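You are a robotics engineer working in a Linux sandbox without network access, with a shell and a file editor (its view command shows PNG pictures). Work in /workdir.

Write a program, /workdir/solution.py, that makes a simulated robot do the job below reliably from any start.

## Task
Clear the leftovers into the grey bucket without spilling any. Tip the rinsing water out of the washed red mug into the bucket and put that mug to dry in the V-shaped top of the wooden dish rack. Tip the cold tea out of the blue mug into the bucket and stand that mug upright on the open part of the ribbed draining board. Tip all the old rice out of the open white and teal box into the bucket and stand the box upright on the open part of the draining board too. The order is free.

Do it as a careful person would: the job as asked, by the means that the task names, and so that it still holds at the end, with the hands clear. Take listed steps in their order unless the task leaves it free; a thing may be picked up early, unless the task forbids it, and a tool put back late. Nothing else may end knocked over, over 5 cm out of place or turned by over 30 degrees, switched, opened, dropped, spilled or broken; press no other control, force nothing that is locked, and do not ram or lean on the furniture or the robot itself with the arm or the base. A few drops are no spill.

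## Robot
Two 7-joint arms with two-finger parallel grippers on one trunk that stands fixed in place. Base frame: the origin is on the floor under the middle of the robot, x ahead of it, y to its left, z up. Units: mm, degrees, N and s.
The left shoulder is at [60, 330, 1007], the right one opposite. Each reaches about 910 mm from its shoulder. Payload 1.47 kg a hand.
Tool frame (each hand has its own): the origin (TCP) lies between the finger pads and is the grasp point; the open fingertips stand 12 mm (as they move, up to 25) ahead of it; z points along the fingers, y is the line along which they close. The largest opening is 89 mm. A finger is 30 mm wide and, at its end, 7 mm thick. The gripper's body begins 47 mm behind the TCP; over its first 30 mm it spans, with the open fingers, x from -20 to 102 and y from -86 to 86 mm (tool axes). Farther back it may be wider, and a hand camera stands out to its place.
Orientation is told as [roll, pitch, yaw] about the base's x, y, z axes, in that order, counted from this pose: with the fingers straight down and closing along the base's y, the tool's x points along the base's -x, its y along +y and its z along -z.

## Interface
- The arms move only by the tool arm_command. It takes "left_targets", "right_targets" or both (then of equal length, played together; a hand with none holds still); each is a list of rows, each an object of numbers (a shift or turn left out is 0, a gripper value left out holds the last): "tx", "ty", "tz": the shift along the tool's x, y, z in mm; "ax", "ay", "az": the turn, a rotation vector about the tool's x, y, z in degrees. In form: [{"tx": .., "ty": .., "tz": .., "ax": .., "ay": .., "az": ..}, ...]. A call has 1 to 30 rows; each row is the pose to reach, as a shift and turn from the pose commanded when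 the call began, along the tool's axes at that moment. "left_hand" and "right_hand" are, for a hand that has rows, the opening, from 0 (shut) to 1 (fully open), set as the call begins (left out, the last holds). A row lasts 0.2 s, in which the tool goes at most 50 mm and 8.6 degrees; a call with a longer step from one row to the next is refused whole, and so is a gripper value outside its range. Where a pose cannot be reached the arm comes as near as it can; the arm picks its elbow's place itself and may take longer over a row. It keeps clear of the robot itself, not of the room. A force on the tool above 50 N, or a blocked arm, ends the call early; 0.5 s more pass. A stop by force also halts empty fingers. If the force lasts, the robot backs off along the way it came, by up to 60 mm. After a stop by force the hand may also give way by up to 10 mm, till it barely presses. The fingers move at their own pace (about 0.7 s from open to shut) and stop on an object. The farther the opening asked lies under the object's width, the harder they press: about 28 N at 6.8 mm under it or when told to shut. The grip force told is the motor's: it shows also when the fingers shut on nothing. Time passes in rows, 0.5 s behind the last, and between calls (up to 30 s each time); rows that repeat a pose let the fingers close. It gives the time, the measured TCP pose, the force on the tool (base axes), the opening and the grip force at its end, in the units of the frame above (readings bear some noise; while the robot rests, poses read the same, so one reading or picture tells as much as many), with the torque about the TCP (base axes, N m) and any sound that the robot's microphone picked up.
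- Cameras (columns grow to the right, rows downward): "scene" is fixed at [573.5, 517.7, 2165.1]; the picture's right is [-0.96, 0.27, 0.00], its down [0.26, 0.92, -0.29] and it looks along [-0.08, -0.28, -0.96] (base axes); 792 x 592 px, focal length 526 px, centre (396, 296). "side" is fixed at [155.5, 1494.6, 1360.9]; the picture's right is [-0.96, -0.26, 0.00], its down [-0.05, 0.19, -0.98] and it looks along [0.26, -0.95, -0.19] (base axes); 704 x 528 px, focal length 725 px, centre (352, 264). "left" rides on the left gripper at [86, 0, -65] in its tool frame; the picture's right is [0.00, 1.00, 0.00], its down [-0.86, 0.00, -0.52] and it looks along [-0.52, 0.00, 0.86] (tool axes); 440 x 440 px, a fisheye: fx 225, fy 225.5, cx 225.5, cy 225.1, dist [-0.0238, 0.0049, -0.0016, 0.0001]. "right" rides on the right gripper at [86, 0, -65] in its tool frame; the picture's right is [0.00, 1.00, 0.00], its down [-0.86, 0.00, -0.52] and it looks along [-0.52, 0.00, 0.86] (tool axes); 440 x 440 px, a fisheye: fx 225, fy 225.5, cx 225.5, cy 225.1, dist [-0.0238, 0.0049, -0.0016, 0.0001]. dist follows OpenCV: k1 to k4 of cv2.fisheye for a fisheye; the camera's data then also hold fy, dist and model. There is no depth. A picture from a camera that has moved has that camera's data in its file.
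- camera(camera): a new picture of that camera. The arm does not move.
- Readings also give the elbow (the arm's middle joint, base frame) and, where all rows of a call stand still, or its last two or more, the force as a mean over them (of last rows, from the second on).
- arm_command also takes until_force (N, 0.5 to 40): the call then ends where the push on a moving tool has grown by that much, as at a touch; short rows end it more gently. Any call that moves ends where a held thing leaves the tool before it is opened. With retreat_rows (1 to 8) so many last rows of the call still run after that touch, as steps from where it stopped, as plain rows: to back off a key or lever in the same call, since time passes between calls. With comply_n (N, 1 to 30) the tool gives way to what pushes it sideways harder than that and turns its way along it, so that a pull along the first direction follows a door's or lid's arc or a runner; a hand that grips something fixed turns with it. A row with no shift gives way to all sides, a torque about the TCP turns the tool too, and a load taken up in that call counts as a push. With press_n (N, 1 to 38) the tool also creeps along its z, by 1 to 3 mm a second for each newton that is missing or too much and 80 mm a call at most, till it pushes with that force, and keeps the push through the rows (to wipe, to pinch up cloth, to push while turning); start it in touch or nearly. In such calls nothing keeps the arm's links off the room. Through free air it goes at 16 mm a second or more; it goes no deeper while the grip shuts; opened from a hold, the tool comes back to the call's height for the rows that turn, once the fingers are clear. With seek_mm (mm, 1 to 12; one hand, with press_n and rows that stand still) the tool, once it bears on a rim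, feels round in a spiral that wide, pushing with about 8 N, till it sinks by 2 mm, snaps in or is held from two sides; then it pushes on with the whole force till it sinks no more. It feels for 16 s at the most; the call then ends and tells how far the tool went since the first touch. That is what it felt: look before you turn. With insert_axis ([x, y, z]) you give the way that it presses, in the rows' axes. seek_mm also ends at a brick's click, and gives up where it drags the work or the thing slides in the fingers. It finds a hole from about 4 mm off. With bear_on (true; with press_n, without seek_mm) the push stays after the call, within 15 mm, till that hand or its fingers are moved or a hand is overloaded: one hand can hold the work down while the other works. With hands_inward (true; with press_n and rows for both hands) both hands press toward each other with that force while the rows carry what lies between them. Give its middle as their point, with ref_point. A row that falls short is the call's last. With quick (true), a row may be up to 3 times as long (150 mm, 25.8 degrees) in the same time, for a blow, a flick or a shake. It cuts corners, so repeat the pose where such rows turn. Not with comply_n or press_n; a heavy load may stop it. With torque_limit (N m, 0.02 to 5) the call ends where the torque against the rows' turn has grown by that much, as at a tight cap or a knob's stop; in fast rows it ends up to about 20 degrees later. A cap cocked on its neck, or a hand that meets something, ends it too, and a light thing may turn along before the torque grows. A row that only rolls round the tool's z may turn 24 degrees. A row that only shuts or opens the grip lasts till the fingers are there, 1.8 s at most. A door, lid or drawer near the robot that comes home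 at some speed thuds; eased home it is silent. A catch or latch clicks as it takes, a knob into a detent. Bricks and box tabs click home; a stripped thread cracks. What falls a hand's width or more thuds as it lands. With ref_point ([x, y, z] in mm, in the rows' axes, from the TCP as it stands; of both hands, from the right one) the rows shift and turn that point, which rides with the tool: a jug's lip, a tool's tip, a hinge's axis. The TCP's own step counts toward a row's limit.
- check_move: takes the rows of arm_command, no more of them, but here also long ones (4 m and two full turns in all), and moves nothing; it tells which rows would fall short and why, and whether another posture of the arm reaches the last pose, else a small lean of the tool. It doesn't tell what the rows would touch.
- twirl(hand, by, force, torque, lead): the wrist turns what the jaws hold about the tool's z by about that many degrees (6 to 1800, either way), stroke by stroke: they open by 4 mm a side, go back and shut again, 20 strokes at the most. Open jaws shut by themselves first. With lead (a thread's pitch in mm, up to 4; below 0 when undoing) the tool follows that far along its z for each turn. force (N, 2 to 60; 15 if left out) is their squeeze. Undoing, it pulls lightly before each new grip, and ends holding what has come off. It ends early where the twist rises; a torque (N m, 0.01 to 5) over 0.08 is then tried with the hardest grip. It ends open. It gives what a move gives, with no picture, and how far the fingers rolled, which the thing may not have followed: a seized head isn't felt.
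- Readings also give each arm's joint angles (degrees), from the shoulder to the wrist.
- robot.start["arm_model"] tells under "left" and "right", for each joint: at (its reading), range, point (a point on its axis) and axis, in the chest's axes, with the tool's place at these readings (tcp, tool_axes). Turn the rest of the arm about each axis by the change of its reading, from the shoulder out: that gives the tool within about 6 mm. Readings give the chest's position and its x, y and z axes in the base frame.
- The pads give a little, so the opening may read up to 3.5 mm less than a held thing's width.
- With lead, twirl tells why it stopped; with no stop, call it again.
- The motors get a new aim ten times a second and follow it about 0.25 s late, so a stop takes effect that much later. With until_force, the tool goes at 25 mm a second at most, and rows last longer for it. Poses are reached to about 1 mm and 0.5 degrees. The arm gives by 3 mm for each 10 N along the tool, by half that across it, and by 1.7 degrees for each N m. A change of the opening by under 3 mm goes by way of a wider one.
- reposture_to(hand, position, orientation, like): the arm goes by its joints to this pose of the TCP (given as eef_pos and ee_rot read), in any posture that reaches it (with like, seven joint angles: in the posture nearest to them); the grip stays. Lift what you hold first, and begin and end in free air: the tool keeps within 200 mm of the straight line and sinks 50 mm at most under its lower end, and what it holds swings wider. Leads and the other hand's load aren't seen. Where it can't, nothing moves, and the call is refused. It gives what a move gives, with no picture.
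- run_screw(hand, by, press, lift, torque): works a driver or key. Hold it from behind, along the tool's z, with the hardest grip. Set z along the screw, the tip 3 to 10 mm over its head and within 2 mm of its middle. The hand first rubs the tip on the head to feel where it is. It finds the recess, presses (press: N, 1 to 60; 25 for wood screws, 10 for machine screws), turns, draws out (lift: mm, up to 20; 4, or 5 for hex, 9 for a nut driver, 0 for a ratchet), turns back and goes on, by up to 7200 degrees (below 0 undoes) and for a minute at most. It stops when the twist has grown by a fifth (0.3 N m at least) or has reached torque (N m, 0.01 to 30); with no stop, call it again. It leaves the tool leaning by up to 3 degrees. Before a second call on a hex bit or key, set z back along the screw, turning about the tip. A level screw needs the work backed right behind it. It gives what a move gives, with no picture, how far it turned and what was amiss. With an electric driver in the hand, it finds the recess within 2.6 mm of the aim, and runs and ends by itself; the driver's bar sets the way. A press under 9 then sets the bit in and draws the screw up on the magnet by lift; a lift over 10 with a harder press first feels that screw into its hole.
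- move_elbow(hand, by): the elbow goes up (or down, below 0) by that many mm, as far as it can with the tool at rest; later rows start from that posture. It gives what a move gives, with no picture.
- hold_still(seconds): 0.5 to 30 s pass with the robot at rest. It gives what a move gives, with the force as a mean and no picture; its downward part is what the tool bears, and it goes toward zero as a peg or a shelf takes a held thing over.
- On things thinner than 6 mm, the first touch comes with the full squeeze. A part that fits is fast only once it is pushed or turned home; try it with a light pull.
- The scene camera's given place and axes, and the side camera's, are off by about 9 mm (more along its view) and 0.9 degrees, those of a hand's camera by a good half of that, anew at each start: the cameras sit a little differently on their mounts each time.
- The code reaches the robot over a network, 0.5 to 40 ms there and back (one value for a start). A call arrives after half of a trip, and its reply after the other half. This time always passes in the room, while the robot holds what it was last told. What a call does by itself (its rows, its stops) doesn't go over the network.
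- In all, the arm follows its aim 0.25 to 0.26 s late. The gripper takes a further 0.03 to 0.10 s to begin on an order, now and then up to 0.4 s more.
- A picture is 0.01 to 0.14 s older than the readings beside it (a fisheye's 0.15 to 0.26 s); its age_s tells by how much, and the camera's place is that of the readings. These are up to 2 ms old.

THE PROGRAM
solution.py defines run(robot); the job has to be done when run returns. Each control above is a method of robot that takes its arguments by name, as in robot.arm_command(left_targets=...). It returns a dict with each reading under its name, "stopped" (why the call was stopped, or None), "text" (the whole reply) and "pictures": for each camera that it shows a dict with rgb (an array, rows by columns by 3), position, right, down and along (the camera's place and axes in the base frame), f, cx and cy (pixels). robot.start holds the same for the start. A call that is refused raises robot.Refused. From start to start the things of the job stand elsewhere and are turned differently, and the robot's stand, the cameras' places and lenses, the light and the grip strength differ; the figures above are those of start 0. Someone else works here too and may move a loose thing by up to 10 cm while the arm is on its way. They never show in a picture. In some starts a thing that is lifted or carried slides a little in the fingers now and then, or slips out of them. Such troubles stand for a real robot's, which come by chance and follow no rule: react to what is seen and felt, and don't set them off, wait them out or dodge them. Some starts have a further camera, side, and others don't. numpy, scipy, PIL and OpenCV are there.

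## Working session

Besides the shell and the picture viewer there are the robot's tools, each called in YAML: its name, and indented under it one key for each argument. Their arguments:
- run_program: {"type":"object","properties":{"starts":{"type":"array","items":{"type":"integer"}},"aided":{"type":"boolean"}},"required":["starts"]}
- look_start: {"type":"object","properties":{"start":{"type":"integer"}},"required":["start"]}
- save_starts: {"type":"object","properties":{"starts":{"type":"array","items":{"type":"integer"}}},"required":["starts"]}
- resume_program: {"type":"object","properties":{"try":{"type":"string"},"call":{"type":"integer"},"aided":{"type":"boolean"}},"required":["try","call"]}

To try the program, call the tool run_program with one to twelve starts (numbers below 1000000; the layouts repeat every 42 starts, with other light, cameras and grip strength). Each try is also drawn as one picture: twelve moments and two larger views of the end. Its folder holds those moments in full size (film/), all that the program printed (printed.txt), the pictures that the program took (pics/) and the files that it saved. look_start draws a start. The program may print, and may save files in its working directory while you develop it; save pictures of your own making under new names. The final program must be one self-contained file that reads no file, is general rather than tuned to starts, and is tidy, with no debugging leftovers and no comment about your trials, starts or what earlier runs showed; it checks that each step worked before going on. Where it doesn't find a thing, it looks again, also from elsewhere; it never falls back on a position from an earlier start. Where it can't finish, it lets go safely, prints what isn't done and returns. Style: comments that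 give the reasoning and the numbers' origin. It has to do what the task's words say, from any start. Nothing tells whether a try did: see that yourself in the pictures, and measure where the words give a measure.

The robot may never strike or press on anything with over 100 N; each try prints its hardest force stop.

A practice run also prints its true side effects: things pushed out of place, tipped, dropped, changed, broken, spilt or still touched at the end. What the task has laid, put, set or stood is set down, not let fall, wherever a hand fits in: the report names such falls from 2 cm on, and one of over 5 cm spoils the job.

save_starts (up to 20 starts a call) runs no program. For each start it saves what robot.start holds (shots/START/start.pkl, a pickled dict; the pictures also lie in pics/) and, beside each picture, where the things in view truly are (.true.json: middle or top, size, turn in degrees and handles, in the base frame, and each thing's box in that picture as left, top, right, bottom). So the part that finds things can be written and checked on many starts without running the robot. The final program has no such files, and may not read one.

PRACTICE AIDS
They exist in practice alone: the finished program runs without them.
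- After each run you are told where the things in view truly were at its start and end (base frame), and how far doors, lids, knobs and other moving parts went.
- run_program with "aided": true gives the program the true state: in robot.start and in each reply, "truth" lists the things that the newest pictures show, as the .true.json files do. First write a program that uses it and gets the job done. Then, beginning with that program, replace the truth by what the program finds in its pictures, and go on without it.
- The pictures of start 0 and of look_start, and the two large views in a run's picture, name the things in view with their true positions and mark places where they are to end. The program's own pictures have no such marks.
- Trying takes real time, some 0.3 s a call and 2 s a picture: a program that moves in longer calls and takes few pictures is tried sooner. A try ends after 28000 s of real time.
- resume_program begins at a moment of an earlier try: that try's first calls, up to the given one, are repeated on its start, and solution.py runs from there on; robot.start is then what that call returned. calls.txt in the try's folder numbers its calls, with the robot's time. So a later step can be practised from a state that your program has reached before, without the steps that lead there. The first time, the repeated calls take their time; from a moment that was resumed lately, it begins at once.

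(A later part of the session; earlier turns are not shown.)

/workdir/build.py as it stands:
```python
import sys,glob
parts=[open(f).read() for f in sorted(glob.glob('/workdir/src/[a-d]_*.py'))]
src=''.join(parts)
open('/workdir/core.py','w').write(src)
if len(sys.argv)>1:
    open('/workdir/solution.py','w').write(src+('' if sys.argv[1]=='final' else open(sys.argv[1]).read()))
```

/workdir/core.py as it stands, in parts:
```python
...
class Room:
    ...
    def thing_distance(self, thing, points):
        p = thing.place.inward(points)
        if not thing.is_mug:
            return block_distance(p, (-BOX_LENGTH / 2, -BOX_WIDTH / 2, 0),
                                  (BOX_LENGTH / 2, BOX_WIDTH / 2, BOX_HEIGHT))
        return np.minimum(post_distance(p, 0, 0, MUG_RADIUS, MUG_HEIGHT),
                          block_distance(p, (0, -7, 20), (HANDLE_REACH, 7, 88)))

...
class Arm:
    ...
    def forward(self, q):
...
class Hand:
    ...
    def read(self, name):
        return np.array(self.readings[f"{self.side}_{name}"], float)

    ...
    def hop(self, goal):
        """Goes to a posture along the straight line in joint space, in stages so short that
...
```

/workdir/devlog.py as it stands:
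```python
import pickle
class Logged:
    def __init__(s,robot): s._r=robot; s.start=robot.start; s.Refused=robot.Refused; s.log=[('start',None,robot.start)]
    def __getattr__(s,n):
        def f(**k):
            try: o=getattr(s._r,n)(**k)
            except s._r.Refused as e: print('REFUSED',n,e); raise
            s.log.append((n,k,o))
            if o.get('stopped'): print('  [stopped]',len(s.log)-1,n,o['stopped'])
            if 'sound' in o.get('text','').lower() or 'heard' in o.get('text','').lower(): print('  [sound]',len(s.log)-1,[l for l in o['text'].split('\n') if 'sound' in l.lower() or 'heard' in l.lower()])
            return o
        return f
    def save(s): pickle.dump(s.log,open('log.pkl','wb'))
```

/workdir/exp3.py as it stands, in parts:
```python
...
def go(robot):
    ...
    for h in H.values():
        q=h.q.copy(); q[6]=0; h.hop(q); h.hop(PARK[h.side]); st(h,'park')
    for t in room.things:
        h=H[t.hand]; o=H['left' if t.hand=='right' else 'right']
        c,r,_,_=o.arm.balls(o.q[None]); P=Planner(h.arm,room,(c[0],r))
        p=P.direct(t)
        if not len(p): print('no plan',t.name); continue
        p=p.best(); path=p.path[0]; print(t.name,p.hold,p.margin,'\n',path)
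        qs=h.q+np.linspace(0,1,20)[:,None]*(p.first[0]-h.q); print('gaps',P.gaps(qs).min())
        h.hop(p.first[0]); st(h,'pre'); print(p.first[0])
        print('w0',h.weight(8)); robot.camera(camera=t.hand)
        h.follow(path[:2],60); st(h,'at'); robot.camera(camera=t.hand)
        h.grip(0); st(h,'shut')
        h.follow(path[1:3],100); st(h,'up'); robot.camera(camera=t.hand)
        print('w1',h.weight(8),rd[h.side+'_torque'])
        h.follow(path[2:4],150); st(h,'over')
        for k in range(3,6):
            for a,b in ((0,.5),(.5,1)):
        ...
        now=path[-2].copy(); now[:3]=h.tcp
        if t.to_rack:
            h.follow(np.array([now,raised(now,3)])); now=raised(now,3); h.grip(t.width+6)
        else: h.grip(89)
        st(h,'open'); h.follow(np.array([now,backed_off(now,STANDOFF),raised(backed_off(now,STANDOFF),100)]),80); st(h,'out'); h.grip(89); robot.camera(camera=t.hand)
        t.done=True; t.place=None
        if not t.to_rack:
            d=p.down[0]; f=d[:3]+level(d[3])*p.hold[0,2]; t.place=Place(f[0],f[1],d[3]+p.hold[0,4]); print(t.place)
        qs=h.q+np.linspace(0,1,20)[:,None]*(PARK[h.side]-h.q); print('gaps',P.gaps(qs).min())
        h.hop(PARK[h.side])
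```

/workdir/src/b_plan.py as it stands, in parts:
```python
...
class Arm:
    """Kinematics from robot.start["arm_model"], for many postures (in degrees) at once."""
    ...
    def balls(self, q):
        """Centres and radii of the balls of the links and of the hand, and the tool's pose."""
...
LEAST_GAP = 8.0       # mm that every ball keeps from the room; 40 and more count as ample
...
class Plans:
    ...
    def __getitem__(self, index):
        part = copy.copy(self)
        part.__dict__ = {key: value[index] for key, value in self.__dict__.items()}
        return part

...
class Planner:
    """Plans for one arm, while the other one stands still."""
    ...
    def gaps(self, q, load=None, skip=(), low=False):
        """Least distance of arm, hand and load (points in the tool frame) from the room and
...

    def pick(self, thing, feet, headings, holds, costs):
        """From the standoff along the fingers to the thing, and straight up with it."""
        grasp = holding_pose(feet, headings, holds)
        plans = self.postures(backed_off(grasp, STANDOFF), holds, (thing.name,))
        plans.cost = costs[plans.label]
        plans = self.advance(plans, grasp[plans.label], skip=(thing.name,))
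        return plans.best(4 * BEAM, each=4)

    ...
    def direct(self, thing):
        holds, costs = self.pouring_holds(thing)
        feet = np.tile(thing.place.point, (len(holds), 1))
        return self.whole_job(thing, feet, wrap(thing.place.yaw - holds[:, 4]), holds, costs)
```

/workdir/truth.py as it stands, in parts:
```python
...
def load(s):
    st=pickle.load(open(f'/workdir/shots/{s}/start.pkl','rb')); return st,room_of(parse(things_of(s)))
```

run_program:
  starts: [19]
  aided: true

```text
start 19: the program crashed; ended at 21 s after 11 calls; force stops 1, the hardest at 50 N; side effects: dish rack wing is still touched; picture: runs/005_start19/film.png
truly, at the start (base frame, mm): mug middle [612.0, -79.0, 952.0], turned 177.0 degrees; bucket middle [597.0, 191.0, 869.0], turned -90.0 degrees; dish rack top [671.0, -411.0, 1056.0], turned -90.0 degrees; mug middle [367.0, 590.0, 951.0], turned 54.0 degrees; draining board top [595.0, -115.0, 905.0], turned -90.0 degrees; fragrant rice box middle [523.0, 549.0, 989.0], turned -50.0 degrees; tap spout middle [764.0, 40.0, 1160.0], turned to -0.0 degrees (shut 0.0, open 40.0); bucket handle middle [465.0, 191.0, 975.0], turned to 93.0 degrees (shut 93.0, open -93.0); tap lever middle [781.0, 59.0, 1010.0], turned to 0.0 degrees (shut 0.0, open 30.0); tap heat collar middle [781.0, 28.0, 975.0], turned to 0.0 degrees (shut 0.0, open 70.0); cup shelf middle [679.0, -268.0, 965.0], turned to -0.0 degrees (shut 85.0, open 0.0)
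truly, at the end (base frame, mm): mug middle [612.0, -79.0, 952.0], turned 177.0 degrees; bucket middle [597.0, 191.0, 869.0], turned -90.0 degrees; dish rack top [688.0, -414.0, 1056.0], turned -92.0 degrees; mug middle [367.0, 590.0, 951.0], turned 54.0 degrees; draining board top [595.0, -115.0, 905.0], turned -90.0 degrees; fragrant rice box middle [523.0, 549.0, 989.0], turned -50.0 degrees; dish rack wing middle [693.0, -404.0, 1040.0], turned to -0.0 degrees (shut 72.0, open 0.0); dish rack middle [687.0, -422.0, 1049.0], turned -92.0 degrees; cup shelf middle [700.0, -272.0, 965.0], turned to -0.0 degrees (shut 85.0, open 0.0); bucket handle middle [465.0, 191.0, 975.0], turned to 93.0 degrees (shut 93.0, open -93.0)
truly, parts that move: tap spout turns from 0 (shut) to 40 (open) degrees: -0 at the start, -0 to -0 on the way, -0 at the end; bucket handle turns from 93 (shut) to -93 (open) degrees: 93 at the start, 93 to 93 on the way, 93 at the end; tap lever turns from 0 (shut) to 30 (open) degrees: 0 at the start, 0 to 0 on the way, 0 at the end; tap heat collar turns from 0 (shut) to 70 (open) degrees: 0 at the start, 0 to 0 on the way, 0 at the end; cup shelf turns from 85 (shut) to 0 (open) degrees: -0 at the start, -0 to -0 on the way, -0 at the end; dish rack wing turns from 72 (shut) to 0 (open) degrees: -0 at the start, -0 to -0 on the way, -0 at the end
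park 5 t 8.0 [ 202.   428.5 1183.1] [-33.5 -34.9  -0.8 109.9  -0.1 125.1   0.7] F [-0.1 -0.9  0. ] T [0.0, 0.0, -0.01] w 88.6 0.1
park 10 t 17.6 [ 208.3 -303.6 1156.5] [  9.8 -44.9   0.3 120.   -0.1 120.   -0.2] F [-0.6  0.6  0.4] T [-0.05, -0.04, -0.03] w 88.9 0.0
red mug [[ 48.   0.   4.  74. 180.]] [0.1] 
 [[ 556.5  -76.1 1041.6   -3.    48.     0. ]
 [ 627.   -79.8  978.    -3.    48.     0. ]
 [ 627.   -79.8 1116.    -3.    48.     0. ]
 [ 579.1  184.8 1116.    19.1   48.     0. ]
 [ 618.6  167.8 1119.1   19.1   60.   -45.6]
 [ 638.6  162.5 1100.3   19.1   72.   -91.2]
 [ 638.3  176.  1110.6   19.1   84.  -136.9]
 [ 536.7    4.5 1235.7   19.1   63.  -136.9]
 [ 599.7 -404.4 1235.7   -1.7   42.  -180. ]
 [ 599.7 -404.4 1110.7   -1.7   42.  -180. ]
 [ 536.1 -402.6 1181.3   -1.7   42.  -180. ]]
gaps -22.902063817010724
  [stopped] 11 reposture_to stopped (right hand): the force on the tool passed its limit at 50 N (the readings are from after the stop); the commanded pose is now the measured one
Traceback (most recent call last):
  File "solution.py", line 687, in run
    try: go(robot)
         ~~^^^^^^^
  File "solution.py", line 703, in go
    h.hop(p.first[0]); st(h,'pre'); print(p.first[0])
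    ~~~~~^^^^^^^^^^^^
  File "solution.py", line 670, in hop
    raise Stopped(why)
<run_path>.Stopped: stopped (right hand): the force on the tool passed its limit at 50 N (the readings are from after the stop); the commanded pose is now the measured one
```

```bash
cd /workdir; python3 - <<'E'
s=open('src/b_plan.py').read()
s=s.replace('''    def pick(self, thing, feet''','''    def route(self, start, goal):
        """Postures that lead the empty hand from start to goal, or None. Two via postures are
        improved by trial, trading the way's length against coming within 50 mm of anything."""
        rng = np.random.default_rng(0)
        best = np.linspace(start, goal, 4)
        share = np.linspace(0, 1, 11)[1:, None]
        for spread in (0, 30, 25, 18, 10, 6):
            ways = np.tile(best, (100 if spread else 1, 1, 1))
            ways[1:, 1:3] += spread * rng.normal(size=(len(ways) - 1, 2, 7))
            ways[:, 1:3] = np.clip(ways[:, 1:3], self.arm.low + 10, self.arm.high - 10)
            ways[:, 1:3, 3] = np.clip(ways[:, 1:3, 3], 45, 160)
            legs = np.diff(ways, axis=1)
            gap = self.gaps((ways[:, :3, None] + share * legs[:, :, None]).reshape(-1, 7)).reshape(-1, 3, 10)
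            length = np.linalg.norm(legs * (1, 1, 1, 1, 0.6, 0.6, 0.4), axis=2)
            cost = (length * (1 + (np.maximum(50 - gap, 0) ** 2).mean(2) / 80)).sum(1)
            cost += 100 * np.maximum(LEAST_GAP - gap.min((1, 2)), 0)
            best, least = ways[cost.argmin()], gap[cost.argmin()].min()
            if spread == 0 and least > min(35, self.gaps(best[[0, 3]]).min() - 2) and least > LEAST_GAP:
                return best[3:]
        return best[1:] if least > min(LEAST_GAP, self.gaps(best[:1])[0]) - 1 else None

    def pick(self, thing, feet''')
open('src/b_plan.py','w').write(s)
s=open('exp3.py').read()
s=s.replace('''        qs=h.q+np.linspace(0,1,20)[:,None]*(p.first[0]-h.q); print('gaps',P.gaps(qs).min())
        h.hop(p.first[0]);''','''        for q in P.route(h.q,p.first[0]): h.hop(q)
        pass;''')
s=s.replace('''        qs=h.q+np.linspace(0,1,20)[:,None]*(PARK[h.side]-h.q); print('gaps',P.gaps(qs).min())
        h.hop(PARK[h.side])''','''        for q in P.route(h.q,PARK[h.side]): h.hop(q)''')
open('exp3.py','w').write(s)
E
python3 build.py exp3.py; python3 - <<'E'
from truth import *
import time
np.set_printoptions(precision=1,suppress=True,linewidth=200)
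st,room=load(19)
PARK={'left':np.array([-35,-35,0,110,0,125,0.]),'right':np.array([10,-45,0,120,0,120,0.])}
for t in room.things:
    o='left' if t.hand=='right' else 'right'
    c,r,_,_=Arm(st,o).balls(PARK[o][None]); P=Planner(Arm(st,t.hand),room,(c[0],r))
    p=P.direct(t).best(); t0=time.time(); w=P.route(PARK[t.hand],p.first[0]); print(w,time.time()-t0)
    w=np.vstack([PARK[t.hand],w]); print(P.gaps(np.concatenate([np.linspace(a,b,10) for a,b in zip(w[:-1],w[1:])])))
    t.place=None; t.done=True
E
```

```text
None 2.802896499633789Traceback (most recent call last):
  File "<stdin>", line 10, in <module>
    return _nx.concatenate(arrs, 0, dtype=dtype, casting=casting)
           ~~~~~~~~~~~~~~~^^^^^^^^^^^^^^^^^^^^^^^^^^^^^^^^^^^^^^^
ValueError: all the input array dimensions except for the concatenation axis must match exactly, but along dimension 1, the array at index 0 has size 7 and the array at index 1 has size 1
```

run_program:
  starts: [19]
  aided: true

```text
start 19: the program crashed; ended at 18 s after 10 calls; force stops 0; side effects: none; picture: runs/006_start19/film.png
truly, at the start (base frame, mm): mug middle [612.0, -79.0, 952.0], turned 177.0 degrees; bucket middle [597.0, 191.0, 869.0], turned -90.0 degrees; dish rack top [671.0, -411.0, 1056.0], turned -90.0 degrees; mug middle [367.0, 590.0, 951.0], turned 54.0 degrees; draining board top [595.0, -115.0, 905.0], turned -90.0 degrees; fragrant rice box middle [523.0, 549.0, 989.0], turned -50.0 degrees; tap spout middle [764.0, 40.0, 1160.0], turned to -0.0 degrees (shut 0.0, open 40.0); bucket handle middle [465.0, 191.0, 975.0], turned to 93.0 degrees (shut 93.0, open -93.0); tap lever middle [781.0, 59.0, 1010.0], turned to 0.0 degrees (shut 0.0, open 30.0); tap heat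 collar middle [781.0, 28.0, 975.0], turned to 0.0 degrees (shut 0.0, open 70.0); cup shelf middle [679.0, -268.0, 965.0], turned to -0.0 degrees (shut 85.0, open 0.0)
truly, at the end (base frame, mm): mug middle [612.0, -79.0, 952.0], turned 177.0 degrees; bucket middle [597.0, 191.0, 869.0], turned -90.0 degrees; dish rack top [671.0, -411.0, 1056.0], turned -90.0 degrees; mug middle [367.0, 590.0, 951.0], turned 54.0 degrees; draining board top [595.0, -115.0, 905.0], turned -90.0 degrees; fragrant rice box middle [523.0, 549.0, 989.0], turned -50.0 degrees; bucket handle middle [465.0, 191.0, 975.0], turned to 93.0 degrees (shut 93.0, open -93.0)
truly, parts that move: tap spout turns from 0 (shut) to 40 (open) degrees: -0 at the start, -0 to -0 on the way, -0 at the end; bucket handle turns from 93 (shut) to -93 (open) degrees: 93 at the start, 93 to 93 on the way, 93 at the end; tap lever turns from 0 (shut) to 30 (open) degrees: 0 at the start, 0 to 0 on the way, 0 at the end; tap heat collar turns from 0 (shut) to 70 (open) degrees: 0 at the start, 0 to 0 on the way, 0 at the end; cup shelf turns from 85 (shut) to 0 (open) degrees: -0 at the start, -0 to -0 on the way, -0 at the end; dish rack wing turns from 72 (shut) to 0 (open) degrees: -0 at the start, -0 to -0 on the way, -0 at the end
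park 5 t 7.9 [ 201.   428.7 1182.7] [-33.8 -35.   -0.8 110.   -0.1 125.1   0.7] F [-0.1 -0.1 -0.2] T [0.03, 0.0, 0.0] w 88.6 0.0
park 10 t 17.5 [ 208.  -304.1 1156.5] [  9.8 -44.9   0.1 120.    0.  120.   -0.1] F [-0.5  0.3  0.1] T [-0.02, 0.02, 0.02] w 88.9 0.2
red mug [[ 48.   0.   4.  74. 180.]] [0.1] 
 [[ 556.5  -76.1 1041.6   -3.    48.     0. ]
 [ 627.   -79.8  978.    -3.    48.     0. ]
 [ 627.   -79.8 1116.    -3.    48.     0. ]
 [ 579.1  184.8 1116.    19.1   48.     0. ]
 [ 618.6  167.8 1119.1   19.1   60.   -45.6]
 [ 638.6  162.5 1100.3   19.1   72.   -91.2]
 [ 638.3  176.  1110.6   19.1   84.  -136.9]
 [ 536.7    4.5 1235.7   19.1   63.  -136.9]
 [ 599.7 -404.4 1235.7   -1.7   42.  -180. ]
 [ 599.7 -404.4 1110.7   -1.7   42.  -180. ]
 [ 536.1 -402.6 1181.3   -1.7   42.  -180. ]]
Traceback (most recent call last):
  File "solution.py", line 708, in run
    try: go(robot)
         ~~^^^^^^^
  File "solution.py", line 723, in go
    for q in P.route(h.q,p.first[0]): h.hop(q)
             ~~~~~~~^^^^^^^^^^^^^^^^
TypeError: 'NoneType' object is not iterable
```

```bash
cd /workdir; python3 - <<'E'
from truth import *
import time
np.set_printoptions(precision=1,suppress=True,linewidth=200)
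st,room=load(19)
PARK={'left':np.array([-35,-35,0,110,0,125,0.]),'right':np.array([10,-45,0,120,0,120,0.])}
t=room.things[0]
c,r,_,_=Arm(st,'left').balls(PARK['left'][None]); P=Planner(Arm(st,t.hand),room,(c[0],r))
p=P.direct(t).best(); print(p.first,p.q)
w=np.linspace(PARK['right'],p.first[0],10); print(P.gaps(w)); print(P.gaps(w,skip=('red mug',))); print(P.arm.forward(w)[0])
c,r,_,_=P.arm.balls(w[-1:]); print(room.thing_distance(t,c[0])-r)
E
```

```text
[[ 26.8   9.7  -0.8 117.6 -68.9  22.6  87.8]] [[  43.3  -38.8  -39.6  124.5  -35.7   46.9 -161.7]]
[ 89.3  94.8  58.7  27.7  -8.3  -3.4 -22.3   4.1   2.4   2.1]
[ 89.3  94.8  58.7  27.7  -8.3  -3.4 -22.3   4.1  33.4  38.6]
[[ 208.  -304.2 1156.9]
 [ 276.7 -320.3 1145.2]
 [ 344.4 -331.2 1135.7]
 [ 410.5 -332.9 1127.5]
 [ 473.4 -322.1 1118.6]
 [ 530.5 -296.8 1106.2]
 [ 578.3 -257.1 1087.7]
 [ 612.8 -204.9 1060.6]
 [ 630.1 -143.9 1023.9]
 [ 627.   -79.8  978. ]]
[505.7 497.3 500.4 507.1 501.  500.6 514.5 492.4 491.5 491.7 428.3 409.2 348.5 290.9 227.8 154.  158.5 173.8 138.8  80.8  46.   21.2  21.2   8.9   8.9   7.6  68.4  70.3  46.1  46.1  23.   23.    2.7
   2.7   2.1   2.1   2.6   2.6]
```

```bash
cd /workdir; sed -i 's/part.__dict__ = {key: value\[index\] for/part.__dict__ = {key: value[index].copy() for/' src/b_plan.py; python3 build.py exp3.py; python3 - <<'E'
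from truth import *
import time
np.set_printoptions(precision=1,suppress=True,linewidth=200)
st,room=load(19)
PARK={'left':np.array([-35,-35,0,110,0,125,0.]),'right':np.array([10,-45,0,120,0,120,0.])}
for t in room.things:
    o='left' if t.hand=='right' else 'right'
    c,r,_,_=Arm(st,o).balls(PARK[o][None]); P=Planner(Arm(st,t.hand),room,(c[0],r))
    p=P.direct(t).best(); t0=time.time(); w=P.route(PARK[t.hand],p.first[0]); print(w,time.time()-t0)
    w=np.vstack([PARK[t.hand],w]); print(P.gaps(np.concatenate([np.linspace(a,b,10) for a,b in zip(w[:-1],w[1:])])))
    t.place=None; t.done=True
E
```

```text
[[ 10.1 -42.8   1.6 110.8   0.2 116.9   7.5]
 [ 30.3 -28.2   6.5 125.8 -32.6  37.4  47.2]
 [ 30.   -6.2   2.2 126.8 -57.8  30.2  79.4]] 2.4455695152282715
[ 89.3  90.   90.7  91.4  92.1  92.8  93.6  94.3  95.1  95.9  95.9 113.3 111.6 107.7  83.2  62.4  56.   71.1 102.7 113.7 113.7 119.1 121.2 112.4 105.8 101.5  99.7  85.1  67.   51. ]
[[ -53.9  -38.     3.8  115.3   38.   134.7  -60.5]
 [ -65.   -15.9   -0.2   99.5   49.8  112.7  -88.8]
 [ -95.6   17.8   36.7   98.1   50.4   94.5 -116.7]] 2.154808759689331
[ 78.9  77.   75.7  75.1  75.1  75.6  75.9  72.2  68.6  65.2  65.2  69.7  74.1  78.5  83.   87.4  91.7  96.1 100.4 104.6 104.6 108.1 111.6  93.5  75.7  61.5  51.7  47.4  47.4  52.4]
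[[ 32.8 -65.1 -24.6 158.8 -70.2  88.7  96.1]] 0.011526107788085938
[ 78.9  88.   98.4 109.9 116.7 102.7  76.2  53.2  41.2  55. ]
```

run_program:
  starts: [19]
  aided: true

```text
start 19: the program crashed; ended at 149 s after 52 calls; force stops 0; side effects: none; picture: runs/007_start19/film.png
truly, at the start (base frame, mm): mug middle [612.0, -79.0, 952.0], turned 177.0 degrees; bucket middle [597.0, 191.0, 869.0], turned -90.0 degrees; dish rack top [671.0, -411.0, 1056.0], turned -90.0 degrees; mug middle [367.0, 590.0, 951.0], turned 54.0 degrees; draining board top [595.0, -115.0, 905.0], turned -90.0 degrees; fragrant rice box middle [523.0, 549.0, 989.0], turned -50.0 degrees; tap spout middle [764.0, 40.0, 1160.0], turned to -0.0 degrees (shut 0.0, open 40.0); bucket handle middle [465.0, 191.0, 975.0], turned to 93.0 degrees (shut 93.0, open -93.0); tap lever middle [781.0, 59.0, 1010.0], turned to 0.0 degrees (shut 0.0, open 30.0); tap heat collar middle [781.0, 28.0, 975.0], turned to 0.0 degrees (shut 0.0, open 70.0); cup shelf middle [679.0, -268.0, 965.0], turned to -0.0 degrees (shut 85.0, open 0.0)
truly, at the end (base frame, mm): mug middle [629.0, -407.0, 1112.0], turned -53.0 degrees; bucket middle [597.0, 191.0, 869.0], turned -90.0 degrees; dish rack top [671.0, -411.0, 1056.0], turned -90.0 degrees; mug middle [367.0, 590.0, 951.0], turned 54.0 degrees; draining board top [595.0, -115.0, 905.0], turned -90.0 degrees; fragrant rice box middle [523.0, 549.0, 989.0], turned -50.0 degrees; dish rack middle [671.0, -419.0, 1049.0], turned -90.0 degrees; dish rack wing middle [676.0, -401.0, 1040.0], turned to -0.0 degrees (shut 72.0, open 0.0); cup shelf middle [679.0, -268.0, 965.0], turned to -0.0 degrees (shut 85.0, open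 0.0); bucket handle middle [465.0, 191.0, 975.0], turned to 93.0 degrees (shut 93.0, open -93.0)
truly, parts that move: tap spout turns from 0 (shut) to 40 (open) degrees: -0 at the start, -0 to -0 on the way, -0 at the end; bucket handle turns from 93 (shut) to -93 (open) degrees: 93 at the start, 93 to 93 on the way, 93 at the end; tap lever turns from 0 (shut) to 30 (open) degrees: 0 at the start, 0 to 0 on the way, 0 at the end; tap heat collar turns from 0 (shut) to 70 (open) degrees: 0 at the start, 0 to 0 on the way, 0 at the end; cup shelf turns from 85 (shut) to 0 (open) degrees: -0 at the start, -0 to -0 on the way, -0 at the end; dish rack wing turns from 72 (shut) to 0 (open) degrees: -0 at the start, -0 to -0 on the way, -0 at the end
.7  34.7  60.7] F [-0.7 -0.4 -3.1] T [-0.01, -0.02, 0.03] w 77.0 24.3
w1 3.7 [0.03, 0.02, 0.03]
over 23 t 54.9 [ 579.3  184.7 1115.2] [ 37.9  23.8  14.9  80.5 -45.1  41.2  55.7] F [ 0.9  0.1 -4.4] T [-0.04, -0.01, -0.01] w 77.0 23.4
tilt 19 w 3.0 [0.0, 0.02, 0.03] 77.0
tilt 39 w 4.1 [0.08, 0.05, 0.0] 77.0
tilt 58 w 3.5 [0.06, 0.07, -0.01] 77.0
tilt 79 w 3.5 [0.09, 0.13, 0.03] 77.0
tilt 99 w 3.2 [0.05, 0.08, 0.04] 77.0
tilt 118 w 2.5 [0.04, 0.1, -0.02] 77.0
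above 43 t 133.4 [ 600.9 -403.7 1237.1] [  55.7  -25.6  -50.4  105.   -27.6   50.3 -167.8] F [ 0.1  0.3 -3.3] T [0.01, 0.12, -0.03] w 77.0 23.8
[  43.3  -38.8  -39.6  124.5  -35.7   46.9 -161.7]
near 45 t 135.9 [ 599.4 -404.4 1130.2] [  53.1  -27.3  -54.1  122.4  -34.    34.6 -163.4] F [ 0.3 -0.2 -2.6] T [0.02, 0.15, 0.02] w 77.0 23.9
  [stopped] 46 arm_command stopped in row 20 (right hand): the force on the tool changed by as much as was asked; the commanded pose now lies on the row's line, as far along as the tool got
touch 46 t 140.4 [ 600.3 -404.1 1104.8] [  52.9  -26.2  -55.8  125.7  -34.9   30.2 -162.6] F [-0.4  1.2 -3. ] T [-0.02, 0.11, 0.03] w 77.0 23.9
planned [ 599.7 -404.4 1110.7   -1.7   42.  -180. ] stopped in row 20 (right hand): the force on the tool changed by as much as was asked; the commanded pose now lies on the row's line, as far along as the tool got
w 2.3
open 51 t 145.8 [ 599.7 -405.5 1107.8] [  52.3  -26.2  -55.2  125.7  -35.2   30.3 -161.9] F [-0.4  0.   1.8] T [-0.01, -0.02, -0.04] w 83.8 0.1
  [stopped] 52 arm_command stopped in row 9 (right hand): the arm was blocked (forearm on something outside); the commanded pose is now the measured one
Traceback (most recent call last):
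  File "solution.py", line 708, in run
    try: go(robot)
         ~~^^^^^^^
  File "solution.py", line 748, in go
    st(h,'open'); h.follow(np.array([now,backed_off(now,STANDOFF),raised(backed_off(now,STANDOFF),100)]),80); st(h,'out'); h.grip(89); robot.camera(camera=t.hand)
                  ~~~~~~~~^^^^^^^^^^^^^^^^^^^^^^^^^^^^^^^^^^^^^^^^^^^^^^^^^^^^^^^^^^^^^^^^^^^^^^^^^^^^^^^^^^
  File "solution.py", line 677, in follow
    raise Stopped(why)
<run_path>.Stopped: stopped in row 9 (right hand): the arm was blocked (forearm on something outside); the commanded pose is now the measured one
```

```bash
cd /workdir; ls; ls runs; wc -l src/*.py exp3.py
```

```text
__pycache__
body.py
build.py
core.py
devlog.py
draw.py
exp3.py
kin.py
mont.py
o1.txt
o2.txt
pics
runs
shots
solution.py
src
start0
summ.py
t1.py
truth.py
v
vis.py
xlib.py
003_start10
004_start10
005_start19
006_start19
007_start19
   85 src/a_head.py
  527 src/b_plan.py
   88 src/d_act.py
   52 exp3.py
  752 total
```

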